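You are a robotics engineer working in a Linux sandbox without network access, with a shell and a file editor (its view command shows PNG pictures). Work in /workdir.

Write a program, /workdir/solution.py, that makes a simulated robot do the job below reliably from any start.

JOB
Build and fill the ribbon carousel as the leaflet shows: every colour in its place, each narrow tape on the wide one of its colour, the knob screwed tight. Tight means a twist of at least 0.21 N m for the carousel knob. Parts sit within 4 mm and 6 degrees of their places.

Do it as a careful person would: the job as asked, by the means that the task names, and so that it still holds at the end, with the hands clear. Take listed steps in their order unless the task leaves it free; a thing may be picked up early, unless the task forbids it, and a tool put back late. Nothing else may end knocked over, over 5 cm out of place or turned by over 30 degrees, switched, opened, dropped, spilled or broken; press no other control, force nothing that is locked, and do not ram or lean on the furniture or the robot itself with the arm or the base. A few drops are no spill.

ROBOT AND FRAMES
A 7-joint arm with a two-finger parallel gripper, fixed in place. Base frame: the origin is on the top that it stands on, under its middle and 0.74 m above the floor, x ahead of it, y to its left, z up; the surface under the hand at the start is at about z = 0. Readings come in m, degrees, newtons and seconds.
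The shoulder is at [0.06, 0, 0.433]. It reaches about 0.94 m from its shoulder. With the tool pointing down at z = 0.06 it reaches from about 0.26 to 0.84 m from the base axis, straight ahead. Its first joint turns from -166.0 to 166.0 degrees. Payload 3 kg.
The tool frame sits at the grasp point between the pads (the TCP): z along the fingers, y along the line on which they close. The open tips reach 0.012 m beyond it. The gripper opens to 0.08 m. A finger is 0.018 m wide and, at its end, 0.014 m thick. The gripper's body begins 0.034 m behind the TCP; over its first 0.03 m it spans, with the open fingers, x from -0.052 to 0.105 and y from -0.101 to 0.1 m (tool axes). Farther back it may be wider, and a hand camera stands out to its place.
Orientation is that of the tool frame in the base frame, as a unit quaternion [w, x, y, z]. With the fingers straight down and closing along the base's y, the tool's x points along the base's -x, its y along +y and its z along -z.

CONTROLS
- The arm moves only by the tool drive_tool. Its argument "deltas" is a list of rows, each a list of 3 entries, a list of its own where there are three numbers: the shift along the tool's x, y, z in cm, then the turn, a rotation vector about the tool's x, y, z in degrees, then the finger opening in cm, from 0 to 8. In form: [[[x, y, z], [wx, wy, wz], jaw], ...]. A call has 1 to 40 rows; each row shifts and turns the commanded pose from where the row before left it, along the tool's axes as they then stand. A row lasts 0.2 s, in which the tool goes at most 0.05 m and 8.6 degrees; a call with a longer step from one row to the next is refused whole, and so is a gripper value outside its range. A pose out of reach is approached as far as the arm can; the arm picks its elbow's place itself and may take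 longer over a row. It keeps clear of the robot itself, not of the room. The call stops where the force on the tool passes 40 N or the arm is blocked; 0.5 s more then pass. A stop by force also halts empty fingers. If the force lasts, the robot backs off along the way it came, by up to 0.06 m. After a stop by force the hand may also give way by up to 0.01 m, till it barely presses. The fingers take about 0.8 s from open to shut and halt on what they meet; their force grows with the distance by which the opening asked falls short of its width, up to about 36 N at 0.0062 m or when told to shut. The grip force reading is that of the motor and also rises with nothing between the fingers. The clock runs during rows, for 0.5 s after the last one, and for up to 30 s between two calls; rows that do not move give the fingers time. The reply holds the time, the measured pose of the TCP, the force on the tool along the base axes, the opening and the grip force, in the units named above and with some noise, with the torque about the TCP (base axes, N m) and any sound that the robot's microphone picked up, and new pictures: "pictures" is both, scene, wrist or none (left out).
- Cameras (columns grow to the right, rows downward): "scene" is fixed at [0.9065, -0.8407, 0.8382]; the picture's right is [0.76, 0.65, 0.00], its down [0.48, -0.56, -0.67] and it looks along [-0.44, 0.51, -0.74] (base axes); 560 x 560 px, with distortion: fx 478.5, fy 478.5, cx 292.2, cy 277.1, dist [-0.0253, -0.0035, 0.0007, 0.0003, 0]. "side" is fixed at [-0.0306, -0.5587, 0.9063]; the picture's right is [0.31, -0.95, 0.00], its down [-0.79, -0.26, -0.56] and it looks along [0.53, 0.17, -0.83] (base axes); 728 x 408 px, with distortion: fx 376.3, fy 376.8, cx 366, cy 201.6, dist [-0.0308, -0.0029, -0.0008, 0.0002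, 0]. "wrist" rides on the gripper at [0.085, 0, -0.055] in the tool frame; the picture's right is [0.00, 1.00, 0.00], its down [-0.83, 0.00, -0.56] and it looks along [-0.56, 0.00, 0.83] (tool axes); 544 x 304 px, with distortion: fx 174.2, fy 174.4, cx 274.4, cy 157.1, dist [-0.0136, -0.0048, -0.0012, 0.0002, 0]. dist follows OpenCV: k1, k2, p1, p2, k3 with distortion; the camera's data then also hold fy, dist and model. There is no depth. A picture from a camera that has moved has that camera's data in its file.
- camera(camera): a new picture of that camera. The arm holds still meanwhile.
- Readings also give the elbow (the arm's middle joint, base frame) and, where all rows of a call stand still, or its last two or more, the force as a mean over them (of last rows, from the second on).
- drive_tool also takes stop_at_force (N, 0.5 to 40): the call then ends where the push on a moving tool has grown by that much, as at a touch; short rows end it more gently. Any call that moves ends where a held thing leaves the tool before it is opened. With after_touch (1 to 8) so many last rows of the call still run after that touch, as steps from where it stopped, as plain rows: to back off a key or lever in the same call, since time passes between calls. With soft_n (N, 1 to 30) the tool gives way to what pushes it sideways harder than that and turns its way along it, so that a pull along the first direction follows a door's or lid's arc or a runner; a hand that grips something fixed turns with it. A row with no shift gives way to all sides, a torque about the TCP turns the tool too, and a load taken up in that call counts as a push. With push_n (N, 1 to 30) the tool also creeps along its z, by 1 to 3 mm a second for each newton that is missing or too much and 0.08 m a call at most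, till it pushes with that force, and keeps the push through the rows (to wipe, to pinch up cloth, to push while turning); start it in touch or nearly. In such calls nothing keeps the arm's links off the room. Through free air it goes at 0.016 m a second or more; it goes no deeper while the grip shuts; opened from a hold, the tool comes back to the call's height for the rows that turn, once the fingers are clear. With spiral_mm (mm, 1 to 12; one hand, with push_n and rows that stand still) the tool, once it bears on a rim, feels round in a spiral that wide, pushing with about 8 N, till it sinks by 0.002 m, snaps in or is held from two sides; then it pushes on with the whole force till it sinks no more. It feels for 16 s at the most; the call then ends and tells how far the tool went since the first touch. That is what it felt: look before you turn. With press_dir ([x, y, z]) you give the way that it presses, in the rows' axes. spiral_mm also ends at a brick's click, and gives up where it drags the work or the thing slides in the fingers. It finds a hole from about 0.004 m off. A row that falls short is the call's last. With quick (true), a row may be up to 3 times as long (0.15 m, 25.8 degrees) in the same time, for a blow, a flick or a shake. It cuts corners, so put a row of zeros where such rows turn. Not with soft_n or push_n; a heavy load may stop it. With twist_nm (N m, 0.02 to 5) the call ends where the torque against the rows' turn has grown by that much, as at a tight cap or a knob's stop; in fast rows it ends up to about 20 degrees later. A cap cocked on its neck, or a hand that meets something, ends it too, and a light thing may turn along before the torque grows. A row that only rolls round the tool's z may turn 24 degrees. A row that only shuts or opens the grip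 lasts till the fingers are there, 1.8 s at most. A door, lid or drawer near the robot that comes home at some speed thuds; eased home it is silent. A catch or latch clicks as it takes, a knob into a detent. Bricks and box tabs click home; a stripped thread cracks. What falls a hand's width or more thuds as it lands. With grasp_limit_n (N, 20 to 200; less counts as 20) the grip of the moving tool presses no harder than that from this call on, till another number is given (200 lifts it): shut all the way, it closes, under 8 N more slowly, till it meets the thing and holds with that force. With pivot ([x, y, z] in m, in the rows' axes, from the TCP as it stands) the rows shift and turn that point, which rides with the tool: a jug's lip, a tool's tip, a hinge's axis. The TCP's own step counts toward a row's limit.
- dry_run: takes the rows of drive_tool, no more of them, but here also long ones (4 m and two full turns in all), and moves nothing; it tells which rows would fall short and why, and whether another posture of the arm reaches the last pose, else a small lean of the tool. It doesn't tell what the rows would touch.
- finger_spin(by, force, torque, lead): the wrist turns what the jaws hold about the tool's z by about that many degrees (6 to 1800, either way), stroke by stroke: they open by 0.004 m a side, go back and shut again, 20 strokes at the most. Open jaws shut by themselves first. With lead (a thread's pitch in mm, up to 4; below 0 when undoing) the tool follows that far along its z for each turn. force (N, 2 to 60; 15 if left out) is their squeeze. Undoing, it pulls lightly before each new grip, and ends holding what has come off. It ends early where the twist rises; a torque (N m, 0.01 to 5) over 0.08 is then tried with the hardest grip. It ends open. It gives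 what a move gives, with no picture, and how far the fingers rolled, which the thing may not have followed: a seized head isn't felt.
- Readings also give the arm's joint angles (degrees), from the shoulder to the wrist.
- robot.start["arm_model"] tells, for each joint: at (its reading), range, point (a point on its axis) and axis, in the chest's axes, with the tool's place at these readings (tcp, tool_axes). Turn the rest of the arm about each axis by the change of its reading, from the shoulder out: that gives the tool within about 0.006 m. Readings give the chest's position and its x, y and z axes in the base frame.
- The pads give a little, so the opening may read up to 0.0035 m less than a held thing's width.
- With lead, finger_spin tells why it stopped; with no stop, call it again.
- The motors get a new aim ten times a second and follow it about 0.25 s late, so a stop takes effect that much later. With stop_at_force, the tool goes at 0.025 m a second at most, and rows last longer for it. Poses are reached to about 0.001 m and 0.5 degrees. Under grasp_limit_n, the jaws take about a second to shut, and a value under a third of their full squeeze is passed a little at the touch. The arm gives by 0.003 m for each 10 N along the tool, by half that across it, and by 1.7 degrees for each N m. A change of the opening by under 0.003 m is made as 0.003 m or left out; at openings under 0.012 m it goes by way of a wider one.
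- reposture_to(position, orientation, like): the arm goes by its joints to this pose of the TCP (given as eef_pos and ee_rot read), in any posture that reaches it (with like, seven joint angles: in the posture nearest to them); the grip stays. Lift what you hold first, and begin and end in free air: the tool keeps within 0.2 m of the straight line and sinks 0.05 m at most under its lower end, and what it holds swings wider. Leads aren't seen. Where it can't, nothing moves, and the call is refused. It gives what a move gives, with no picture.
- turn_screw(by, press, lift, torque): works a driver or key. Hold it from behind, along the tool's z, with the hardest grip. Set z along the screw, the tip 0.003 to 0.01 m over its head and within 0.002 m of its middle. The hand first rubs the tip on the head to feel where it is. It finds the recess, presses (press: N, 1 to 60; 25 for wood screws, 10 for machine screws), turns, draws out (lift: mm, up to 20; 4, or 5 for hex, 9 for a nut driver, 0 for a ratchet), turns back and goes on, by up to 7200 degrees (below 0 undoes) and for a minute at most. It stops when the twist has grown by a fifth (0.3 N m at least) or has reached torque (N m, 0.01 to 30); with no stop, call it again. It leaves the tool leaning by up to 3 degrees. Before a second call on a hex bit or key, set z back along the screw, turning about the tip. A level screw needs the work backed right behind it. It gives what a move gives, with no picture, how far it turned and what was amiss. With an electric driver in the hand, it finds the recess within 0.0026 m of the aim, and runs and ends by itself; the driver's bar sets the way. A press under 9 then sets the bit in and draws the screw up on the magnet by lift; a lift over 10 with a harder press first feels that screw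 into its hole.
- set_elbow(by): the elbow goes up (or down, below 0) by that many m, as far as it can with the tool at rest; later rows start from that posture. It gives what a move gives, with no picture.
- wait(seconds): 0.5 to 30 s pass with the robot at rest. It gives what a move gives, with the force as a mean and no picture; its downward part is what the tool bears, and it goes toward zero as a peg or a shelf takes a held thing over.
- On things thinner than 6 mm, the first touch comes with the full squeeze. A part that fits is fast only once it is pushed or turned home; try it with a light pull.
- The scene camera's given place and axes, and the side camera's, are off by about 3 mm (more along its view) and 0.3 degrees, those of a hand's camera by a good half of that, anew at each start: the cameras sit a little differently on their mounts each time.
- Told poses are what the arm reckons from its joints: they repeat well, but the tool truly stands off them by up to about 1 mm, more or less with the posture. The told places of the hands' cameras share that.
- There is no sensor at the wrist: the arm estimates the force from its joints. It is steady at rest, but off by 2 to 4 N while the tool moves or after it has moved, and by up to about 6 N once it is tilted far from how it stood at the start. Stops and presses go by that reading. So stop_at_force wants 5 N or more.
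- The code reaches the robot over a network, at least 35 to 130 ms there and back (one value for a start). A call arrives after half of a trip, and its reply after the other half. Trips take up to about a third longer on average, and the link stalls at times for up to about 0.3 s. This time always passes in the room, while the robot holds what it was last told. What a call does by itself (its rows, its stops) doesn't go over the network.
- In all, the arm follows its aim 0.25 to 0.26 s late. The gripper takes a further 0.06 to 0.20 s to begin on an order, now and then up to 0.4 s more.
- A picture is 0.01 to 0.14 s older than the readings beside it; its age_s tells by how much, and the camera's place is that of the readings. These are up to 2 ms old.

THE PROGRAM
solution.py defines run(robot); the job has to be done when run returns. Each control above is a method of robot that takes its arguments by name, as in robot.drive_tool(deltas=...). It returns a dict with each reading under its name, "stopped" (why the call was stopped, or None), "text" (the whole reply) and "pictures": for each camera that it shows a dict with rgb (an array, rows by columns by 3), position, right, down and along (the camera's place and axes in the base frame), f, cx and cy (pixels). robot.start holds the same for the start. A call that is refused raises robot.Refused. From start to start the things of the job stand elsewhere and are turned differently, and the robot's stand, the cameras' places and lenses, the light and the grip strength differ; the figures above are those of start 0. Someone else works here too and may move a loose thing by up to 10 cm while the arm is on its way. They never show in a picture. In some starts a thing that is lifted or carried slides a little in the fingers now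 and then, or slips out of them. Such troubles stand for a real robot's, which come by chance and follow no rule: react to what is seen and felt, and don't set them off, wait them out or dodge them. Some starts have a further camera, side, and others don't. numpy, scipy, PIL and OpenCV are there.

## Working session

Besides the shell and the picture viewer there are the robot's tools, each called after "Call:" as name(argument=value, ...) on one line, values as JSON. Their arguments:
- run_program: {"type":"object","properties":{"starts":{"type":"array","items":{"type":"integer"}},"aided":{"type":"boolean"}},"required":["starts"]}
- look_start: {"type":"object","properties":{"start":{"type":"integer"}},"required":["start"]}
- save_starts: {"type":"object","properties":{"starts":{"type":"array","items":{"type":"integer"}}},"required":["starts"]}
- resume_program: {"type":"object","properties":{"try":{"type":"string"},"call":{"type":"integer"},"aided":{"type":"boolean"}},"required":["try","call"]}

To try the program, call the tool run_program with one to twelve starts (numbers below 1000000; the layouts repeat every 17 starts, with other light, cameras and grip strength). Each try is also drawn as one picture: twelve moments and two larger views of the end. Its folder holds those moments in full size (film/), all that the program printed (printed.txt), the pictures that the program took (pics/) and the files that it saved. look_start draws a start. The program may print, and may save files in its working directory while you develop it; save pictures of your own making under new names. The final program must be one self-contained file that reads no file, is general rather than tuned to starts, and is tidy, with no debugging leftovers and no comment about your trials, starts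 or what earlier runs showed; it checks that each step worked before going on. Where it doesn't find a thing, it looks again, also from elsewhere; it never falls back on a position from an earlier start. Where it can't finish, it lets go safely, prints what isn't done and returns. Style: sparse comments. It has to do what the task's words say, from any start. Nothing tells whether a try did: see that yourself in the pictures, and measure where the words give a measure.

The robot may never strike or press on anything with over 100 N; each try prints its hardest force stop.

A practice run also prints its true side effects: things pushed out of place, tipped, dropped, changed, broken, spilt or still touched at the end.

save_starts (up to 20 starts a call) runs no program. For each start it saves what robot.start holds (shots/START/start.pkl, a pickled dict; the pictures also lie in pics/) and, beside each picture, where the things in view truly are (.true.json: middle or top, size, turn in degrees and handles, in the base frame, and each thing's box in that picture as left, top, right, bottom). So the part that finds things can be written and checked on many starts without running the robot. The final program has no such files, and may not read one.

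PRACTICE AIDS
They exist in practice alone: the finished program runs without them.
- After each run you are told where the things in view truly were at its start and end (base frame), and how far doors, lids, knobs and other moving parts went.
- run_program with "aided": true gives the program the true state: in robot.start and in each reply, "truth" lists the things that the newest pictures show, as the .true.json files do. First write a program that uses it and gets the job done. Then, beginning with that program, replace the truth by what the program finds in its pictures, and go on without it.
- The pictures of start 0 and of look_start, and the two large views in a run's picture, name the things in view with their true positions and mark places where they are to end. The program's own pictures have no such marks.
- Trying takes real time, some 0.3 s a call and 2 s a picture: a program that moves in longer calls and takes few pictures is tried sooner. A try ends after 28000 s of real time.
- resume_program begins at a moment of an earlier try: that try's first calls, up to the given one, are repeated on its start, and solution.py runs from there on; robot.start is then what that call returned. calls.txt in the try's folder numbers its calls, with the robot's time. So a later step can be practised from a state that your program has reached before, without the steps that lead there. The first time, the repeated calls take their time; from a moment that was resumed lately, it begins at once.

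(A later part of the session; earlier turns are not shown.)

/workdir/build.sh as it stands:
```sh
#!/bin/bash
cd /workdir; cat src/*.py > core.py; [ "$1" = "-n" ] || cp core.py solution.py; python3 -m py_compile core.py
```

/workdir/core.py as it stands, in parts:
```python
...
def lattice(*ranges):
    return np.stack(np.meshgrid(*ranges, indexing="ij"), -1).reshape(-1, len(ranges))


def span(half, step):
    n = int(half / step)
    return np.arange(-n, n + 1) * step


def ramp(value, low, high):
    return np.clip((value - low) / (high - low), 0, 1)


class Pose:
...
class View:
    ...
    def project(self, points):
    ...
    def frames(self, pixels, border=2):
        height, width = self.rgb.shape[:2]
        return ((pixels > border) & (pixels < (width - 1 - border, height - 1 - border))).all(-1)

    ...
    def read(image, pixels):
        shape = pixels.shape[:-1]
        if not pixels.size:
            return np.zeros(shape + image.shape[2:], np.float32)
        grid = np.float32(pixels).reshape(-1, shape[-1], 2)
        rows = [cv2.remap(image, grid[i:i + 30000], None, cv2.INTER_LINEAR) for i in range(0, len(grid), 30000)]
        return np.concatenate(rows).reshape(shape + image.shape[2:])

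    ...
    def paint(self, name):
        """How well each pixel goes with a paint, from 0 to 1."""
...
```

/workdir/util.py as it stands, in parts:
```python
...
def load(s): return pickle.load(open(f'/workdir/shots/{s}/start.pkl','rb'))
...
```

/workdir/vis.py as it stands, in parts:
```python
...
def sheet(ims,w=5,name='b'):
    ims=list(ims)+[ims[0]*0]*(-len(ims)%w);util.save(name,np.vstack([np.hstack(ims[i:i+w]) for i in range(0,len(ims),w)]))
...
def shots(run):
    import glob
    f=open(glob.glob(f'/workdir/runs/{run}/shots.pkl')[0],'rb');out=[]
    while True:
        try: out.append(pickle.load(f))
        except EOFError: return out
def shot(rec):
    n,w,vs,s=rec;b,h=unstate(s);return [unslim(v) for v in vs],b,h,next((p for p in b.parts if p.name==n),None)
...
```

```bash
cd /workdir && cat src/d_arm.py && sed -n 112,130p src/c_world.py && cat src/z_debug.py
```

```text
# ---------------------------------------------------------------- the arm

DOWN = np.diag([-1.0, 1.0, -1.0])
SKEW = np.array([np.cross(np.eye(3), axis) for axis in np.eye(3)])


def tool_down(place, heading):
    """The tool pointing straight down, its camera toward the heading."""
    return Pose(place, turn(Z * (heading + 180)) @ DOWN)


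class Chain:
    """The arm's joints, from the model that the robot gives of itself. Angles are in degrees."""

    def __init__(self, start):
        model = start["arm_model"]
        chest = Pose(start["chest position"], np.array(start["chest axes"]).T)
        u, _, v = np.linalg.svd(np.array(model["tool_axes"]).T)
        self.tool = chest @ Pose(model["tcp"], u @ v)
        self.at = np.array(model["at"], float)
        self.low, self.high = np.array(model["range"], float).T
        self.points, self.axes = chest(model["point"]), unit(np.array(model["axis"]) @ chest.R.T)
        self.skew = np.tensordot(self.axes, SKEW, 1)
        self.shoulder, elbow, self.wrist = self.points[1], self.points[3], self.tool.local(self.points[5])
        self.reach = np.linalg.norm(elbow - self.shoulder) + np.linalg.norm(self.points[5] - elbow)

    def forward(self, joints):
        """The tool's pose, and a point and the direction of each joint's axis."""
        a = np.radians(joints - self.at)[:, None, None]
        turns = np.eye(3) + np.sin(a) * self.skew + (1 - np.cos(a)) * (self.skew @ self.skew)
        R, p, points, axes = np.eye(3), np.zeros(3), [], []
        for point, axis, spin in zip(self.points, self.axes, turns):
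            points.append(R @ point + p)
            axes.append(R @ axis)
            R = R @ spin
            p = points[-1] - R @ point
        return Pose(p, R) @ self.tool, np.array(points), np.array(axes)

    def strain(self, joints):
        """How awkward a posture is: near a limit, stretched out, or with the elbow to one side."""
        room = np.minimum(joints - self.low, self.high - joints)
        return float(np.sum(ramp(room, 20, 0) ** 2) + ramp(joints[3], 55, 30) ** 2
                     + (joints[2] / 60) ** 2 + (joints[4] / 120) ** 2)

    def solve(self, pose, seed=None):
        """Joint angles for a pose of the tool, or None."""
        out = pose(Z * self.wrist[2]) - self.shoulder
        along, across = out @ pose.axis, np.linalg.norm(np.cross(out, pose.axis))
        if math.hypot(along, across - np.hypot(*self.wrist[:2])) > self.reach - MM:
            return None
        if seed is not None:
            return self.descend(pose, seed)
        stretch = ramp(np.hypot(*out[:2]), 0.25, 0.8)
        rolls = (bearing(out) - bearing(-pose.R[:, 0])) % 360 - np.array([0, 360])
        slack = 20 + angle(pose.axis, -Z)
        found = [self.descend(pose, np.array([bearing(out), 10 + 55 * stretch, 0, 155 - 85 * stretch, 0, 15 + 30 * stretch, roll]))
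                 for roll in rolls if self.low[6] - slack < roll < self.high[6] + slack]
        return min((joints for joints in found if joints is not None), key=self.strain, default=None)

    def descend(self, pose, seed):
        low, high = self.low + (5, 5, 5, 28, 5, 5, 7), self.high - (5, 5, 5, 2, 5, 5, 7)
        joints = np.clip(seed, low, high)
        for _ in range(25):
            tool, points, axes = self.forward(joints)
            error = np.r_[pose.p - tool.p, 0.2 * np.radians(rotvec(pose.R @ tool.R.T))]
            if np.linalg.norm(error) < 0.2 * MM:
                return joints
            J = np.radians(np.c_[np.cross(axes, tool.p - points), 0.2 * axes].T)
            ease = np.array([1, 1, 0.1, 1, 0.3, 1, 1])
            for _ in range(2):
                step = ease * (J.T @ np.linalg.solve((J * ease) @ J.T + 1e-9 * np.eye(6), error))
                ease = np.where((joints + step < low) & (joints <= low) | (joints + step > high) & (joints >= high),
                                1e-6, ease)
            joints = np.clip(joints + step * min(1, 25 / np.abs(step).max()), low, high)
        return None


class Arm:
    """Drives the robot and keeps track of the pose that it was last told."""

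    def __init__(self, robot):
        self.robot, self.chain = robot, Chain(robot.start)
        self.note(robot.start)
        self.aim, self.jaw = self.pose, self.opening
        self.lens = self.pose.inverse() @ View(robot.start["pictures"]["wrist"]).told
        self.mount, self.gain = Pose(), np.ones(3)

    def note(self, reply):
        self.pose = Pose(reply["eef_pos"], Rotation.from_quat(np.roll(reply["ee_rot"], -1)).as_matrix())
        self.joints, self.opening = np.array(reply["joint angles"], float), reply["opening"]
        return reply

    def at(self, pose, shift=4 * MM, spin=3):
        return alike(self.pose, pose, shift, spin)

    def call(self, control, **arguments):
        try:
            return self.note(getattr(self.robot, control)(**arguments))
        except self.robot.Refused as refusal:
            debug("refused", refusal)
            raise Trouble(f"{control} was refused: {refusal}") from refusal

    def drive(self, rows, **options):
        deltas = [[[*map(float, shift * 100)], [*map(float, spin)], self.jaw * 100] for shift, spin in rows]
        return self.call("drive_tool", deltas=deltas, **options)

    def move(self, *goals, pace=0.03, **options):
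        """Straight lines through the goals; true if the last was reached."""
        rows, here = [], self.aim
        for goal in goals:
            shift, spin = goal.p - here.p, rotvec(here.R.T @ goal.R)
            count = 1 + int(max(np.linalg.norm(shift) / pace, np.linalg.norm(spin) / 8))
            rows += [(shift @ here.R @ turn(spin * i / count) / count, spin / count) for i in range(count)]
            start, here = here, goal
        reply = self.drive(rows, **options)
        if not reply["stopped"] and self.at(here, 8 * MM):
            self.aim = here.shifted((self.pose.p - here.p) * (0.25 if self.at(here, 2.5 * MM) else 1))
            if not self.at(here, 2.5 * MM): debug("   OFF", (self.pose.p - here.p) * 1000)
            return True
        if "as much as" not in (reply["stopped"] or ""): debug("   SHORT", (self.pose.p - here.p) * 1000, reply["stopped"], self.joints.round(), reply["text"][-300:] if not reply["stopped"] else "")
        way = unit(here.p - start.p)
        on_line = Pose(start.p + way * (way @ (self.pose.p - start.p)), here.R)
        self.aim = on_line if self.at(on_line, 2.5 * MM) else self.pose
        return False

    def swing_to(self, pose, joints):
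        """Goes by the joints to a pose in a given posture; true if it got there."""
        try:
            reply = self.call("reposture_to", position=pose.p.tolist(), like=joints.tolist(),
                              orientation=np.roll(Rotation.from_matrix(pose.R).as_quat(), 1).tolist())
        except Trouble:
            return False
        self.aim = pose if self.at(pose) else self.pose
        return self.at(pose) and not reply["stopped"]

    def feel_in(self, force):
        """Presses down and feels round for the way in."""
        reply = self.drive([(np.zeros(3), np.zeros(3))] * 2, push_n=force, spiral_mm=3, press_dir=(-Z @ self.aim.R).tolist())
        debug("  spiral", reply["stopped"])
        self.aim = self.pose

    def grip(self, opening, **options):
        self.jaw = float(np.clip(opening, 0, 0.08))
        reply = self.drive([(np.zeros(3), np.zeros(3))], **options)
        if not opening: debug("  force", reply["finger_force"])

    def spin(self, by, lead):
        """Turns what is between the fingers, stroke by stroke; true if it resisted."""
        reply = self.call("finger_spin", by=by, force=15, torque=0.2, lead=lead)
        debug("  spin", reply["stopped"], reply["text"][-60:].replace("\n", " "))
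        self.aim, self.jaw = self.pose, self.opening if by > 0 else 0.0
        return bool(reply["stopped"])

    def wring(self, torque):
        """Grips, turns clockwise by one stroke and opens again; true if the twist rose by the torque."""
        start, opening = self.aim, self.jaw
        self.grip(0, grasp_limit_n=25)
        reply = self.drive([(np.zeros(3), Z * 2.0)] * 12, **({"twist_nm": float(torque)} if torque else {}))
        debug("  wring", torque, reply["stopped"], reply["ft_torque"], reply["finger_force"])
        self.aim = self.pose
        self.grip(opening, grasp_limit_n=200)
        self.move(start)
        return bool(reply["stopped"])

    def look(self):
        view = View(self.robot.camera(camera="wrist")["pictures"]["wrist"])
        view.hand = Hand(view.told @ self.lens.inverse(), self.opening)
        return view.correct(self.mount, self.gain)
        paper = (ink[:, None] + X * np.array([[-0.043], [0.043]])).reshape(-1, 3)
        shifts = lattice(span(0.2, 0.005), 0.17 + span(0.06, 0.004), [-MAT_TOP]) @ self.mat.R.T + self.mat.p
        found = []
        for view in views:
            light = np.log(cv2.GaussianBlur(view.rgb.min(2), (0, 0), 1.5) + 10)
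            dark = np.minimum(cv2.morphologyEx(light, cv2.MORPH_BLACKHAT, np.ones((41, 41), np.uint8)), 0.6)
            for heading in range(-15, 16, 2):
                R = self.mat.R @ turn(Z * heading) @ lean
                tops = shifts + R @ Y * 0.297
                on, off = (view.read(dark, view.project(tops[:, None] + points @ R.T)).mean(1)
                           for points in (blots, paper))
                found.append(((on - off).max(), Pose(tops[(on - off).argmax()], R)))
        self.leaflet = best(found)[1]

    def white_balance(self, views):
        spots = self.base(np.vstack([circle(r, 0.021, 16, 0.2) for r in (0.045, 0.08)]))
        colours = np.vstack([view.read(view.rgb, view.project(spots)[None])[0] for view in views])
        colours = colours[(colours.max(1) < 252) & (colours.mean(1) > 60)]
        if len(colours) < 6:


LOG = []


def debug(*a):
    def short(x):
        if isinstance(x, np.ndarray):
            return np.round(x, 4 if np.abs(x).max() < 0.95 and x.size == 3 and x[2] > 0.005 and abs(x[0]) > 0.1 else 2).tolist()
        return round(float(x), 3) if isinstance(x, (float, np.floating)) else x
    with open("log.txt", "a") as f:
        print(*map(short, a), file=f)


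def _slim(view):
    return dict(rgb=np.uint8(view.rgb), told=(view.told.p, view.told.R), camera=(view.camera.p, view.camera.R), f=view.f,
                centre=view.centre, dist=view.dist, gain=view.gain,
                hand=view.hand and (view.hand.pose.p, view.hand.pose.R, view.hand.opening))


def _state(job):
    t = lambda p: p and (p.p, p.R)
    b = job.bench
    return dict(truth=job.robot.truth, base=t(b.base), mat=t(b.mat), leaflet=t(b.leaflet), rack=t(b.rack),
                parts=[(t(p.pose), p.mounted, p.racked) for p in b.parts],
                held=job.held and (b.parts.index(job.held.part), t(job.held.pose)))


def keep(part, what, view, job):
    import pickle
    LOG.append(0)
    with open("shots.pkl", "ab") as f:
        pickle.dump((part.name, what, [_slim(view)], _state(job)), f)


def keep_survey(views, job, part=None):
    import pickle
    with open("shots.pkl", "ab") as f:
        pickle.dump((part.name if part else "all", "survey", [_slim(v) for v in views], {**_state(job), "last": part and part.last}), f)


class Counted:
    def __init__(self, robot):
        import pickle, os
        self.robot, self.start, self.Refused, self.calls, self.time = robot, dict(robot.start), robot.Refused, 0, 0.0
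        self.saved, self.truth = None, None
        if robot.start.get("time", 1) > 0.5:
            self.saved = pickle.load(open("/workdir/resume.pkl", "rb"))
            self.calls = self.saved["calls"]
            self.start = {**self.saved["start"], **{k: v for k, v in robot.start.items() if k != "pictures"}}
            self.first = self.saved["start"]
        else:
            self.first = {k: v for k, v in self.start.items()}

    def __getattr__(self, name):
        def call(**k):
            self.calls += 1
            reply = getattr(self.robot, name)(**k)
            self.time = reply.get("time", self.time)
            self.truth = reply.get("truth") or self.truth
            if "passed its limit" in (reply.get("stopped") or ""):
                debug("FORCE40", name, self.calls, {x: y for x, y in k.items() if x != "deltas"})
            return reply
        return call


def checkpoint(job, tag):
    import pickle
    a, t = job.arm, lambda p: (p.p, p.R)
    debug(f"== {tag} call {job.robot.calls} t {job.robot.time}")
    with open("marks.pkl", "ab") as f:
        pickle.dump(dict(tag=tag, calls=job.robot.calls, state=_state(job), mount=t(a.mount), gain=a.gain, aim=t(a.aim), jaw=a.jaw,
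                         lens=t(a.lens), last=[p.last for p in job.bench.parts], start=None if "first" in LOG else job.robot.first), f)
    LOG.append("first")


def resume(job):
    s = job.robot.saved
    if not s:
        return False
    P = lambda t: t and Pose(*t)
    a, b = job.arm, job.bench
    a.chain = Chain(s["start"])
    job.planner.chain = a.chain
    a.mount, a.gain, a.aim, a.jaw, a.lens = P(s["mount"]), s["gain"], P(s["aim"]), s["jaw"], P(s["lens"])
    job.planner.shunned = []
    b.base, b.mat, b.leaflet, b.rack = (P(s["state"][k]) for k in ("base", "mat", "leaflet", "rack"))
    for p, (po, m, r), last in zip(b.parts, s["state"]["parts"], s["last"]):
        p.pose, p.mounted, p.racked, p.last = P(po), m, r, last
    return True


DROPS = {}


def mishap(job, part):
    import zlib
    a = job.arm
    rng = np.random.default_rng(zlib.crc32((part.name + str(SALT) + str(np.round(job.robot.first["eef_pos"], 3))).encode()))
    chance = DROPS.get(part.name.split()[0], DROPS.get(part.name.split()[-1], 0))
    if part.name in LOG or rng.random() >= chance:
        return
    LOG.append(part.name)
    way = (job.bench.base.p - a.aim.p) * (1, 1, 0)
    far = max(0.0, min(rng.uniform(-0.05, 0.16), np.linalg.norm(way) - 0.05 - (0.2 if part.shape is DECK else 0)))
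    up = min(far, 0.06)
    tilt = 0 if part.shape is DECK or rng.random() < 0.6 else 25
    a.move(Pose(a.aim.p + Z * (up + 0.015 * (tilt > 0)), a.aim.R @ turn(Y * -tilt)))
    a.move(a.aim.shifted(unit(way) * far * 0.7))
    debug("DROP", part.name, far, tilt, a.aim.p)
    a.jaw = job.held.width + PLAY
    a.move(a.aim.shifted(unit(way) * far * 0.3 + Z * 0.003), pace=0.012)
    a.grip(0)
    job.check_hold()


SALT = 0
STOP_AFTER = None
```

```bash
cd /workdir && cat src/e_plan.py; cat t29.py t31.py
```

```text
# ---------------------------------------------------------------- planning

# Boxes of the hand for y >= 0, in mm of the tool frame; the finger's count from its pad.
FINGER = np.array([[(-9.5, 0, -8), (9.5, 15, 12)], [(-10.5, 0, -20), (10.5, 21, -8)],
                   [(-10.5, 0, -34), (10.5, 27, -20)]]) * MM
PALM = np.array([[(-22, -1, -50), (22, 102, -34)], [(-31, -1, -110), (31, 102, -50)],
                 [(-52, -1, -110), (-20, 17, -56)], [(20, -1, -100), (70, 16, -50)],
                 [(68, -1, -80), (108, 16, -40)], [(-50, -1, -260), (50, 50, -110)]]) * MM
CORNERS = lattice((0, 1), (0, 1), (0, 1))
# Balls that fill the arm's links, in mm: along a joint's axis, along the next one's, radius.
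FOREARM = np.array([(0, 80, 55), (-60, 88, 38), (-110, 80, 38), (-160, 55, 45), (-210, 10, 60), (0, 0, 55)]) * MM
WRIST = np.array([(0, -140, 50), (0, -85, 50)]) * MM
COLUMN = np.array([(-260, 0, 70), (-200, 0, 62), (-140, 0, 62), (-80, 0, 62), (0, -65, 63), (0, 0, 63), (0, 65, 63)]) * MM
# What the arm keeps clear of: the carousel before its deck is on, and after.
HALF_BUILT = Shape([Lathe([(88, 0), (88, 66)]), Lathe([(6, 66), (6, 137)])], 88, 137)
BUILT = Shape([Lathe([(88, 0), (88, 106)]), Lathe([(16, 106), (16, 160)])], 88, 160)
STAND_OFF = 0.075
BERTH = 0.02
PLAY = 0.014
# What it costs to stand a part on the mat before it can be mounted, and to lay it elsewhere first.
DETOUR, LONG_DETOUR = 6, 20

Plan = namedtuple("Plan", "cost tool ready joints target", defaults=[None])


class Held(namedtuple("Held", "part pose")):
    """A part and its pose in the tool's axes."""

    @property
    def endwise(self):
        return abs(self.pose.axis[1]) > 0.7

    @property
    def width(self):
        return self.part.shape.height if self.endwise else self.part.width


def hand_boxes(opening):
    boxes = np.concatenate([FINGER + Y * opening / 2, PALM])
    boxes[len(FINGER):, 0, 1] = -boxes[len(FINGER):, 1, 1]
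    return boxes


def room(tool, opening, cloud, held=None, enough=0.03):
    """Least distance from the hand, and what it holds, to a cloud of points."""
    points = tool.local(cloud)
    points = points[(np.abs(points[:, :2]) < 0.11 + enough).all(1)]
    least = enough
    if held:
        shape = held.part.shape
        own = held.pose.local(points)
        least = shape.distance(own[np.linalg.norm(own - shape.middle, axis=1) < shape.size + enough]).min(initial=least)
    points[:, 1] = np.abs(points[:, 1])
    points = points[points[:, 2] < 0.012 + enough]
    for low, high in hand_boxes(opening):
        least = np.linalg.norm(np.maximum(np.maximum(low - points, points - high), 0), axis=1).min(initial=least)
    return least


def cheapest(options, assess):
    """The best plan among (least cost, option) pairs; `assess` gives a plan with the further cost, or None."""
    best = None
    for cost, option in sorted(options, key=lambda item: item[0]):
        if best and cost >= best.cost - 0.05:
            break
        plan = assess(option, best.cost - cost if best else np.inf)
        if plan and (not best or cost + plan.cost < best.cost):
            best = plan._replace(cost=cost + plan.cost)
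    return best


class Planner:
    """Chooses grasps, places and ways that keep the hand and the arm off everything on the bench."""

    def __init__(self, bench, arm):
        self.bench, self.arm, self.chain = bench, arm, arm.chain
        self.shunned = []

    def headroom(self, tool, opening):
        boxes = hand_boxes(opening)
        corners = (boxes[:, None, 0] + CORNERS * (boxes[:, None, 1] - boxes[:, None, 0])).reshape(-1, 3)
        corners = tool(np.vstack([corners, corners * (1, -1, 1)]))
        return (corners[:, 2] - MAT_TOP * (self.bench.overhang(corners) < 0.004)).min()

    def arm_room(self, joints):
        """Least distance from the forearm and the wrist to the leaflet, the carousel, the kit and the robot's column."""
        _, points, axes = self.chain.forward(joints)
        balls = np.vstack([points[5] + FOREARM[:, :2] @ axes[4:6], points[6] + WRIST[:, :2] @ axes[5:7]])
        column = points[0] + COLUMN[:, :2] @ axes[:2]
        carousel = BUILT if any(part.mounted and part.shape is DECK for part in self.bench.parts) else HALF_BUILT
        gaps = [LEAFLET.distance(self.bench.leaflet.local(balls)) - 0.01,
                carousel.distance(self.bench.base.local(balls)), balls[:, 2] - 0.06,
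                (np.linalg.norm(balls[:, None] - column, axis=2) - COLUMN[:, 2]).min(1)]
        return (np.min(gaps, axis=0) - np.r_[FOREARM[:, 2], WRIST[:, 2]]).min()

    def postures(self, tool, ready):
        """Plan for working at `tool`, coming from `ready`; None if the arm can't do both in one posture."""
        there = self.chain.solve(tool)
        joints = None if there is None else self.chain.solve(ready, there)
        if joints is None or np.abs(joints - there).max() > 50:
            return None
        free = min(self.arm_room(posture) for posture in (there, joints))
        if free < 0.014:
            return None
        failures = sum(alike(ready, pose, 0.035, 25) for pose in self.shunned)
        cost = np.abs(joints - self.arm.joints).max() / 500 + 2 * ramp(free, 0.04, 0.014) + 5 * failures
        return Plan(cost + max(map(self.chain.strain, (there, joints))), tool, ready, joints)

    def side_holds(self, part, awkward):
        """Ways to take a part by its sides, as (cost, tool pose). The awkward ones are many more, and askew."""
        shape, pose = part.shape, part.pose
        lying = abs(pose.axis[2]) < 0.6
        leans = np.array([30, 35, 40, 45, 55, 62, 68, 75, 90] if lying else [0, 10, 18, 25, 30, 35, 40, 46, 52])
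        if awkward and not lying:
            leans = np.r_[leans, 58, 64, 70]
        spins = np.array([0, 20, -20, 180, 200, 160]) if lying else np.arange(0, 360, 10)
        drops = np.array([0, -4, 4, 9, 0.45 * shape.height / MM] if lying else [0]) * MM
        ways = lattice(spins, (*leans, *-leans[leans > 0]), drops[drops < part.grip - 0.004], [0], [0])
        if awkward:
            ways = np.repeat(ways, 5 if lying else 12, 0)
            ways += np.random.default_rng(0).uniform(-1, 1, ways.shape) * ((5, 3, 0.004, 20, 4) if lying else (5, 3, 0, 11, 0))
        for axis in (pose.axis, -pose.axis) if part.reversible else (pose.axis,):
            level = unit(np.cross(Z, axis)) if abs(axis[2]) < 0.995 else unit(np.cross(axis, X))
            for spin, lean, drop, skew, aside in ways:
                closing = turn(axis * spin) @ level
                ahead = turn(closing * lean) @ -axis
                closing, ahead = np.array([closing, ahead]) @ turn(np.cross(closing, axis if lying else ahead) * skew).T
                if ahead[2] > -0.4:
                    continue
                tool = Pose(pose(shape.middle) + axis * (part.grip - drop - shape.height / 2) + closing * aside * MM,
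                            np.c_[np.cross(closing, ahead), closing, ahead])
                least = max((self.headroom(tool, part.width + PLAY) - 1.3 * MM) / ahead[2], 0)
                # The pads must reach past a lying part's axis, else they squeeze it out.
                most = 12 + (9 * abs(ahead @ axis) - 3) / math.sin(math.radians(abs(lean))) if lying else 9 if awkward else 7
                for back in np.arange(least / MM, 13 if shape is DECK else most, 1.5 if lying and shape is DOWEL else 5 if lying else 3):
                    cost = abs(lean) / 15 + back / 3 + abs(drop) / 0.006 + abs(skew) / 5 + 4 * abs(closing[2]) * lying
                    # Seen along the rack, the dowels hide each other.
                    cost += 2 * ramp(abs(closing @ pose.R[:, 1]), 0.6, 0.95) * part.racked
                    yield cost, tool.shifted(-ahead * back * MM)

    def end_holds(self, part):
        """Ways to take a lying part by its ends, as (cost, tool pose); they only serve to lay it elsewhere."""
        shape, pose = part.shape, part.pose
        if abs(pose.axis[2]) > 0.4:
            return
        for way, skew, side, lean in lattice((1, -1), span(12.1, 4), span(6.1, 2), span(21, 10)):
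            if abs(side) + shape.height / MM / 2 * abs(math.sin(math.radians(skew))) > 6.5:
                continue
            closing = turn(Z * skew) @ pose.axis * way
            ahead = turn(closing * lean) @ unit(closing * closing[2] - Z)
            R = np.c_[np.cross(closing, ahead), closing, ahead]
            tool = Pose(pose(shape.middle) + R[:, 0] * side * MM, R)
            least = max((self.headroom(tool, shape.height + PLAY) - 1.3 * MM) / ahead[2], 0)
            for back in np.arange(least / MM, 11, 2):
                yield abs(skew) / 4 + abs(side) / 3 + abs(lean) / 10 + back / 3, tool.shifted(-ahead * back * MM)

    def grasp(self, part, like=None, despite=()):
        """The best way to take a part, with what it will cost to mount it from that hold."""
        cloud = self.bench.cloud(part, *despite, near=part.pose.p)
        own = part.pose(part.shape.skin)
        onward = {}

        def assess(tool, budget):
            jaw = Held(part, tool.inverse() @ part.pose).width + PLAY
            if self.headroom(tool, jaw) < MM or room(tool, jaw, own) < 3 * MM:
                return None
            free = min(room(tool.shifted(-tool.axis * back), jaw, cloud) for back in (0, 0.02, 0.045))
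            cost = 5 * ramp(free, 0.013, 0.002) ** 2
            if free < 1.5 * MM or cost > budget:
                return None
            plan = self.postures(tool, tool.shifted(-tool.axis * STAND_OFF))
            if plan is None or plan.cost + cost > budget:
                return None
            held = in_hand(part, tool)
            key = tuple(np.round(np.r_[held.pose.p / 0.002, held.pose.R[:, ::2].ravel() * 12]))
            if key not in onward:
                mounting = self.berth(held, self.bench.seat(part), part.entry)
                detour = DETOUR if self.settled(held) else LONG_DETOUR
                onward[key] = min(mounting.cost, detour) if mounting else detour
            return plan._replace(cost=plan.cost + cost + onward[key])

        def change(tool):
            return 1.5 * ramp(np.linalg.norm(rotvec(tool.R @ like.R.T)), 3, 10) if like else 0.0

        plans = (cheapest([(cost + change(tool), tool) for cost, tool in holds], assess)
                 for holds in (self.side_holds(part, False), self.end_holds(part), self.side_holds(part, True)))
        return next(filter(None, plans), None)

    def berth(self, held, target, entry, like=None):
        """The best way to bring the held part down onto a target pose."""
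        part = held.part
        mounting = np.allclose(target.p, self.bench.seat(part).p, atol=0.005)
        if mounting and (held.endwise or part.shape is KNOB and angle(held.pose.axis, -Z) > 4):
            return None
        cloud = self.bench.cloud(part, near=target.p)
        drop = fall(held) if mounting else 0.0

        def assess(tool, budget):
            free = room(tool.shifted(Z * drop), held.width + 0.008, cloud) + 0.006 * (drop > 0)
            cost = 4 * ramp(free, 0.012, 0.002) ** 2
            if free < 2 * MM or cost > budget or self.headroom(tool, held.width) < 0.5 * MM:
                return None
            plan = self.postures(tool, tool.shifted(Z * (entry + BERTH)))
            return plan and plan._replace(cost=plan.cost + cost, target=target)

        options = []
        for heading in range(0, 360, 90 if part.shape is DECK and mounting else 10):
            tool = Pose(target.p, target.R @ turn(Z * heading)) @ held.pose.inverse()
            outward = unit(tool.R[:2, 0]) @ unit((target.p - self.bench.base.p)[:2]) if part.seat[:2].any() else 1.0
            change = 1.5 * ramp(np.linalg.norm(rotvec(tool.R @ like.R.T)), 6, 12) if like else 0.0
            options.append((0.3 * (1 - outward) + change, tool))
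        return cheapest(options, assess)

    def settled(self, held):
        """The hold with the part as it stands once let go on the mat, or None if the hand can't stand it there.
        From a slanting hold it may be set on its edge, leaning by up to half of what would tip it over."""
        shape, side = held.part.shape, np.sign(held.pose.axis[0])
        foot = shape.bodies[0].r[0]
        most = math.degrees(math.atan2(foot, shape.height / 2)) / 2
        for lean in np.clip(angle(held.pose.axis, -Z) - 20, 0, most) * np.array([1, 0.5, 0]):
            edge, R = X * foot * side, turn(Y * lean * side)
            pose = held.pose @ Pose(edge - R @ edge, R)
            clear = self.headroom(self.bench.mat @ pose.inverse(), held.width) > MM
            if clear and shape is not DOWEL and angle(pose.axis, -Z) < 56:
                return Held(held.part, pose)
        return None

    def parking(self, held):
        """A plan to put the held part on a free spot of the mat: standing, or else lying where it is better taken."""
        part, shape, mat = held.part, held.part.shape, self.bench.mat
        cloud = self.bench.cloud(part)
        cloud = cloud[cloud[:, 2] < 0.15]
        spots = []
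        for place in mat(lattice(span(0.35, 0.025), np.arange(-0.2, 0.09, 0.02), [0.0])):
            free = np.linalg.norm(cloud[:, :2] - place[:2], axis=1).min() - shape.size
            reach = np.linalg.norm((place - self.chain.shoulder)[:2])
            if free > 0.005 and self.bench.overhang(place) < -shape.size:
                spots.append((3 * ramp(free, 0.08, 0.005) + 20 * max(abs(reach - 0.52) - 0.14, 0)
                              + np.linalg.norm(place - self.arm.pose.p), place))
        spots.sort(key=lambda item: item[0])
        standing = self.settled(held)
        plan = standing and cheapest(spots[:25], lambda place, _: self.berth(standing, Pose(place, mat.R), 0.05))
        if plan:
            return plan

        def assess(target, _):
            trial = copy.copy(part)
            trial.pose = target
            plan = self.berth(held, target, 0.05)
            again = plan and self.grasp(trial)
            return again and plan._replace(cost=max(again.cost - 2 * DETOUR, 0))

        targets = [shape.resting(place, turn(Z * (bearing(self.chain.shoulder - place) + spin)) @ turn(Y * 90), MAT_TOP)
                   for spin in (0, 180, 60, -60, 120, -120) for _, place in spots[:24:6]]
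        return cheapest([(i / 3, target) for i, target in enumerate(targets)], assess)

    def vantage(self, place, heading):
        """A free pose with the tool pointing down, as near to the one asked as the arm can manage."""
        cloud = self.bench.cloud()
        inward = unit((self.chain.shoulder - place) * (1, 1, 0))

        def assess(tool, _):
            return self.postures(tool, tool) if room(tool, self.arm.jaw, cloud) > 0.024 else None

        return cheapest([(abs(spin) / 25 + abs(pull) / 0.05 + up / 0.04,
                          tool_down(place + inward * pull + Z * up, heading + spin))
                         for spin in (0, -20, 20, -45, 45, -90, 90) for pull in (0, 0.04, -0.04, 0.09, -0.09, 0.16, 0.25)
                         for up in (0, 0.04, 0.1)], assess)

    def route(self, goal, held=None):
        """Postures to pass through on the way to the goal posture, or None."""
        cloud = self.bench.cloud(held and held.part)
        opening = max(self.arm.jaw, self.arm.opening)

        def free(joints):
            tool = self.chain.forward(joints)[0]
            low = min(self.headroom(tool, opening), (tool @ held.pose)(held.part.shape.skin)[:, 2].min() if held else 1)
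            return min(room(tool, opening, cloud, held), self.arm_room(joints), low / 3)

        def passable(i, j):
            a, b = (self.chain.forward(nodes[k])[0].p for k in (i, j))
            length = np.linalg.norm(a - b) + 0.11 * np.radians(np.abs(nodes[i] - nodes[j]).max())
            shares = np.linspace(0, 1, 3 + int(length / 0.015))[1:-1]
            for share in sorted(shares, key=lambda s: abs(s - 0.5) % 0.25):
                need = min(0.018, spare[i] - 0.003 + 0.1 * share * length, spare[j] - 0.003 + 0.1 * (1 - share) * length)
                if free(nodes[i] + share * (nodes[j] - nodes[i])) < need:
                    return False
            return True

        nodes = [self.arm.joints, goal]
        spare = list(map(free, nodes))
        if passable(0, 1):
            return self.pieces(nodes[0], goal)
        for seed in (nodes[0], goal, (nodes[0] + goal) / 2):
            tool = self.chain.forward(seed)[0]
            out = unit((tool.p - self.chain.shoulder) * (1, 1, 0))
            for up, pull in lattice((0.025, 0.06, 0.11, 0.18, 0.27), (0, -0.08, 0.08, 0.2)):
                joints = self.chain.solve(tool.shifted(Z * up + out * pull), seed)
                if joints is not None and np.abs(joints - seed).max() < 70 and free(joints) > 0.02:
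                    nodes.append(joints)
                    spare.append(0.021)
        places = np.array([self.chain.forward(joints)[0].p for joints in nodes])
        costs = (0.7 + np.abs(np.array(nodes)[:, None] - nodes).max(2) / 40 + 6 * places[:, 2]
                 + 3 * np.linalg.norm(places[:, None] - places, axis=2))
        costs[0, 1], checked = np.inf, set()
        while True:
            before = dijkstra(costs, indices=0, return_predecessors=True)[1]
            if before[1] < 0:
                return None
            way = [1]
            while way[0]:
                way.insert(0, before[way[0]])
            for leg in zip(way, way[1:]):
                if leg not in checked and not passable(*leg):
                    costs[leg] = np.inf
                    break
                checked.add(leg)
            else:
                return [joints for i, j in zip(way, way[1:]) for joints in self.pieces(nodes[i], nodes[j])]

    def pieces(self, a, b):
        """Cuts a way by the joints into pieces so straight that the robot follows them as they are."""
        start, middle, end = (self.chain.forward(joints)[0].p for joints in (a, (a + b) / 2, b))
        if np.linalg.norm(middle - (start + end) / 2) < 0.12 and middle[2] > min(start[2], end[2]) - 0.035:
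            return [b]
        return self.pieces(a, (a + b) / 2) + self.pieces((a + b) / 2, b)


def in_hand(part, tool):
    """How a part sits once the pads have centred and squared it."""
    pose = tool.inverse() @ part.pose
    middle, axis = pose(part.shape.middle) * (1, 0, 1), unit(pose.axis * (1, 0, 1))
    if Held(part, pose).endwise:
        R = pose.R
    elif part.shape is DECK:
        R = swing(pose.axis, axis) @ pose.R
    else:
        axis = -axis if part.reversible and axis[2] > 0 else axis
        R = np.c_[np.cross(Y, axis), Y, axis]
    return Held(part, Pose(middle - R @ part.shape.middle, R))


def fall(held):
    """How far over its seat a part has to be let go, lest the pin that it goes on meets the palm."""
    return max(0.0, (held.pose(Z * held.part.entry)[2] + 0.029) / held.pose.axis[2])
from vis import *
import core,sys
core.debug=lambda *a: None
r=shots('034_start48'); vs,b,h,p=shot(r[0]); b.find_mat(vs)
true=upright(DECK,(.12,-.303),MAT_TOP,0)
ims=[];pm=[]
vs2=shot(r[1])[0]
for i,v in enumerate(vs2):
    if v.frames(v.project(true(DECK.middle)),-5):
        po=fit(DECK,true,[v],UPRIGHT,b.things()); e=v.match(DECK,None,po,others=b.things()); s=v.match(DECK,'wood',po,others=b.things())
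        print(i,e[0].round(2),s[0].round(2),round(s[1],2),(po.p-true.p).round(4),round(np.linalg.norm(v.camera.p-true.p),3))
        ims.append(tile(v,DECK,po,size=170,zoom=.7,label=str(i)))
        w=copy.copy(v); w.rgb=np.dstack([v.paint('wood')*255]*3); pm.append(tile(w,DECK,po,size=170,zoom=.7))
sheet(ims+pm,len(ims))
for views in (vs,vs2):
    views=[v.besides(b.things()) for v in views]
    sp=b.spots(DECK,'wood',views,3); print(np.round(sp,3).tolist(),[(round(s,2),po.p.round(3).tolist(),round(bearing(po.R[:,0]))) for s,po in b.sightings(b.parts[8],views)])
from vis import *
import core,sys,glob,pickle
rows=[]
for run,rec,d,m in pickle.load(open('/tmp/decks.pkl','rb')):
    vs,b,h,p=shot(rec); d=Pose(*d); b.mat=Pose(*m); D=[];M=[];P=[];Q=[]
    for v in vs[:5]:
        w=v.paint('wood'); hue,sat,val=v.maps['hsv']; hsv=np.dstack([hue,sat,val,w])
        on,off,share=v.patches(DECK,d,b.things())
        if share>.7: D.append(v.read(hsv,on[None])[0])
        px=v.project(b.mat(lattice(span(.36,.02),np.arange(-.21,.09,.02),[0]))); px=px[v.frames(px)]; M.append(v.read(hsv,px[None])[0])
    D=np.vstack(D);M=np.vstack(M); y=lambda a:a[:,1]*ramp(a[:,0],0,60)*(a[:,0]<60)
    rows.append((D[:,3].mean(),run,np.median(D[:,0]).round(),np.median(D[:,1]).round(2),np.percentile(y(D),[15,50]).round(3),'mat',np.median(M[:,0]).round(),np.median(M[:,1]).round(2),np.percentile(y(M),[50,75]).round(3),M[:,3].mean().round(2)))
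rows.sort(key=lambda r:r[0])
for r in rows[:14]+rows[-4:]: print(round(float(r[0]),2),*r[1:])
```

```bash
cd /workdir && ./build.sh -n; time python3 t31.py; cat vis.py; cat t30.py; cat t21.py
```

```text
0.27 034_start48 30.0 0.29 [0.11  0.146] mat 34.0 0.13 [0.028 0.115] 0.06
0.44 026_start38 29.0 0.35 [0.134 0.168] mat 29.0 0.17 [0.038 0.114] 0.07
0.49 024_start32 28.0 0.34 [0.114 0.161] mat 26.0 0.2 [0.042 0.11 ] 0.07
0.6 025_start24 28.0 0.41 [0.161 0.195] mat 25.0 0.26 [0.094 0.112] 0.1
0.6 027_start51 29.0 0.35 [0.139 0.173] mat 25.0 0.22 [0.062 0.131] 0.12
0.62 024_start20 29.0 0.39 [0.151 0.186] mat 25.0 0.25 [0.087 0.118] 0.12
0.62 026_start37 29.0 0.39 [0.156 0.187] mat 25.0 0.24 [0.085 0.122] 0.12
0.68 014_start7 30.0 0.4 [0.173 0.203] mat 26.0 0.25 [0.093 0.145] 0.13
0.68 034_start46 31.0 0.38 [0.166 0.194] mat 26.0 0.24 [0.09  0.127] 0.13
0.71 014_start2 28.0 0.39 [0.154 0.184] mat 24.0 0.25 [0.069 0.133] 0.15
0.72 021_start8 30.0 0.4 [0.174 0.204] mat 25.0 0.25 [0.097 0.13 ] 0.12
0.72 024_start33 30.0 0.43 [0.185 0.217] mat 26.0 0.26 [0.107 0.126] 0.12
0.72 027_start43 30.0 0.4 [0.174 0.203] mat 26.0 0.25 [0.093 0.137] 0.12
0.73 025_start26 30.0 0.42 [0.18  0.211] mat 26.0 0.25 [0.098 0.127] 0.11
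0.87 014_start14 30.0 0.43 [0.191 0.212] mat 25.0 0.25 [0.094 0.109] 0.13
0.87 019_start0 30.0 0.44 [0.193 0.217] mat 25.0 0.26 [0.1   0.111] 0.13
0.9 034_start42 30.0 0.4 [0.181 0.201] mat 25.0 0.22 [0.081 0.107] 0.14
0.92 021_start12 30.0 0.43 [0.196 0.214] mat 26.0 0.28 [0.1   0.144] 0.18
from core import *
import pickle, util
def L(n,run): return pickle.load(open(f'/workdir/runs/{run}/shot_{n}.pkl','rb'))
def V(n,run,op=.08):
    p=L(n,run); return View(p,Hand(Pose(p['tcp'],p['R']),op))
def tile(v,shape,pose,others=(),size=320,label='',gain=1.0,zoom=.65):
    _,uv,_=v.outline(shape,pose,others)
    c=v.project(pose(shape.middle));h=max(shape.size/v.pixel_size(pose(shape.middle))*2*zoom,10);k=size/2/h
    im=cv2.warpAffine(np.uint8(np.clip(v.rgb*gain,0,255)),np.array([[k,0,size/2-k*c[0]],[0,k,size/2-k*c[1]]]),(size,size),flags=cv2.INTER_CUBIC)
    for u in (uv-c)*k+size/2: cv2.circle(im,(int(round(u[0])),int(round(u[1]))),1,(0,255,0),-1)
    cv2.putText(im,label,(2,12),0,.42,(255,255,0),1)
    return im
def sheet(ims,w=5,name='b'):
    ims=list(ims)+[ims[0]*0]*(-len(ims)%w);util.save(name,np.vstack([np.hstack(ims[i:i+w]) for i in range(0,len(ims),w)]))
def draw(v,things,col=(0,255,0),k=1):
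    im=cv2.resize(np.uint8(np.clip(v.rgb*v.gain,0,255)),None,fx=k,fy=k,interpolation=cv2.INTER_CUBIC)
    for sh,po in things:
        for u in v.outline(sh,po,(),4)[1]: cv2.circle(im,(int(round((u[0]+.5)*k-.5)),int(round((u[1]+.5)*k-.5))),0,col,-1)
    return im
def unslim(d):
    R=d['told'][1]
    v=View(dict(rgb=d['rgb'],right=R[:,0],down=R[:,1],along=R[:,2],position=d['told'][0],f=d['f'][0],fy=d['f'][1],cx=d['centre'][0],cy=d['centre'][1],dist=d['dist']),d['hand'] and Hand(Pose(*d['hand'][:2]),d['hand'][2]))
    v.camera=Pose(*d['camera']);v.gain=d['gain'];return v
def unstate(s):
    b=Bench();P=lambda t:t and Pose(*t)
    b.base,b.mat,b.leaflet,b.rack=(P(s[k]) for k in ('base','mat','leaflet','rack'))
    for p,(po,m,r) in zip(b.parts,s['parts']): p.pose,p.mounted,p.racked=P(po),m,r
    return b,s['held'] and Held(b.parts[s['held'][0]],P(s['held'][1]))
def shots(run):
    import glob
    f=open(glob.glob(f'/workdir/runs/{run}/shots.pkl')[0],'rb');out=[]
    while True:
        try: out.append(pickle.load(f))
        except EOFError: return out
def shot(rec):
    n,w,vs,s=rec;b,h=unstate(s);return [unslim(v) for v in vs],b,h,next((p for p in b.parts if p.name==n),None)
def show(recs,w=3,k=1,name='b'):
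    ims=[]
    for rec in recs:
        vs,b,h,p=shot(rec)
        for v in vs:
            th=b.things(h and h.part)+([(h.part.shape,v.hand.pose@h.pose)] if h else [])
            im=draw(v,th,k=k);cv2.putText(im,rec[0]+' '+rec[1],(3,14),0,.5,(255,255,0),1);ims.append(im)
    sheet(ims,w,name)
from vis import *
import core,sys,glob,pickle
core.debug=lambda *a: None
pool=pickle.load(open('/tmp/surveys.pkl','rb')); out=[]
for run,rec in pool:
    vs,b,h,p=shot(rec); st=run.split('_')[1]; d=None
    for rr in sorted(glob.glob(f'runs/0*_{st}/shots.pkl'),reverse=True):
        try: near=[x for x in shots(rr.split('/')[1]) if x[0]=='deck' and x[1]=='near']; d=shot(near[0])[3].pose; break
        except Exception: pass
    if d is None: continue
    b.find_mat(vs); out.append((run,rec,(d.p,d.R),(b.mat.p,b.mat.R)))
pickle.dump(out,open('/tmp/decks.pkl','wb'))
# stock-taking on all recorded first surveys (old vs new knob paint etc.)
from vis import *
import core,sys,glob,pickle,time
from multiprocessing import Pool
def one(item):
    run,rec=item; msgs=[]
    core.debug=lambda *a: msgs.append(f'{a[1]} {a[2].tolist()} {a[3]:.2f}') if a[0]=='stock' else None
    vs,b,h,p=shot(rec); b.find_mat(vs); b.take_stock(vs,0.4)
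    r=shots(run); bad=[]
    for p in b.parts[4:]:
        near=[x for x in r if x[0]==p.name and x[1]=='near']
        if not p.pose: bad.append(p.name+' MISSING')
        elif near:
            q=shot(near[0])[3].pose; d=np.linalg.norm(q(p.shape.middle)-p.pose(p.shape.middle))*1000
            if d>6: bad.append(f'{p.name} off {d:.0f}')
    return f'{run} {bad} {msgs}'
if __name__=='__main__':
    with Pool(2) as P:
        for t in P.imap(one,pickle.load(open('/tmp/surveys.pkl','rb'))): print(t)
real	0m4.280s
user	0m4.278s
sys	0m0.221s
```

```bash
cd /workdir && cat > t32.py <<'EOF'
from vis import *
import core,sys,glob,pickle
rows=[]
for run,rec,d,m in pickle.load(open('/tmp/decks.pkl','rb')):
    vs,b,h,p=shot(rec); d=Pose(*d); b.mat=Pose(*m); out=[];old=[]
    for v in vs[:6]:
        w=v.paint('wood'); hue,sat,val=v.maps['hsv']; yellow=sat*ramp(hue,0,60)*(hue<60)
        px=v.project(b.mat(lattice(span(.36,.01),np.arange(-.21,.09,.01),[0]))); px=px[v.frames(px)]
        y=v.read(np.float32(yellow),px[None])[0]; s=v.read(sat,px[None])[0]; hh=v.read(hue,px[None])[0]
        out.append(np.median(y[(s<.4)&(hh<70)]))
        off=np.abs((hue-31+180)%360-180)
        old.append(np.clip(np.percentile(np.append(yellow[(off < 20) & (sat > 0.12)], 0.1), 35), 0.06, 0.13))
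    rows.append((np.median(out),run,np.round(out,3),np.round(old,3)))
rows.sort(key=lambda r:r[0])
for r in rows[:10]+rows[-4:]: print(round(float(r[0]),3),*r[1:])
EOF
python3 t32.py; python3 - <<'EOF'
import sys; sys.path.insert(0,'/workdir')
from vis import *
r=shots('034_start48'); vs,b,h,p=shot(r[0])
ims=[]
for v in vs[3:5]:
    ims.append(np.uint8(np.clip(v.rgb*v.gain,0,255))); ims.append(np.uint8(np.dstack([v.paint('wood')*255]*3)))
sheet(ims,2)
EOF
```

```text
0.075 024_start32 [0.067 0.086 0.062 0.072 0.079 0.084] [0.104 0.094 0.088 0.066 0.07  0.074]
0.077 014_start2 [0.081 0.073 0.061 0.069 0.089 0.092] [0.111 0.097 0.071 0.066 0.074 0.07 ]
0.079 027_start51 [0.074 0.079 0.081 0.068 0.078 0.092] [0.104 0.089 0.083 0.064 0.063 0.071]
0.086 026_start38 [0.065 0.071 0.083 0.089 0.095 0.092] [0.101 0.1   0.095 0.086 0.086 0.074]
0.087 034_start42 [0.088 0.07  0.088 0.079 0.086 0.095] [0.094 0.087 0.087 0.074 0.081 0.09 ]
0.089 026_start34 [0.085 0.089 0.087 0.088 0.09  0.095] [0.102 0.1   0.09  0.079 0.082 0.09 ]
0.089 026_start37 [0.094 0.086 0.086 0.086 0.091 0.104] [0.107 0.1   0.091 0.082 0.087 0.094]
0.09 024_start20 [0.089 0.09  0.089 0.089 0.094 0.098] [0.104 0.101 0.093 0.083 0.088 0.094]
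0.092 019_start9 [0.087 0.078 0.092 0.091 0.094 0.098] [0.113 0.116 0.095 0.087 0.093 0.105]
0.092 014_start5 [0.098 0.091 0.092 0.082 0.093 0.103] [0.111 0.108 0.095 0.075 0.084 0.094]
0.105 021_start6 [0.096 0.095 0.106 0.105 0.105 0.106] [0.1   0.103 0.106 0.104 0.103 0.099]
0.107 034_start50 [0.098 0.098 0.106 0.108 0.107 0.108] [0.103 0.104 0.109 0.107 0.105 0.098]
0.111 024_start33 [0.105 0.095 0.113 0.115 0.109 0.114] [0.115 0.115 0.114 0.11  0.109 0.111]
0.114 023_start19 [0.117 0.113 0.11  0.112 0.114 0.114] [0.123 0.11  0.111 0.109 0.108 0.103]
```

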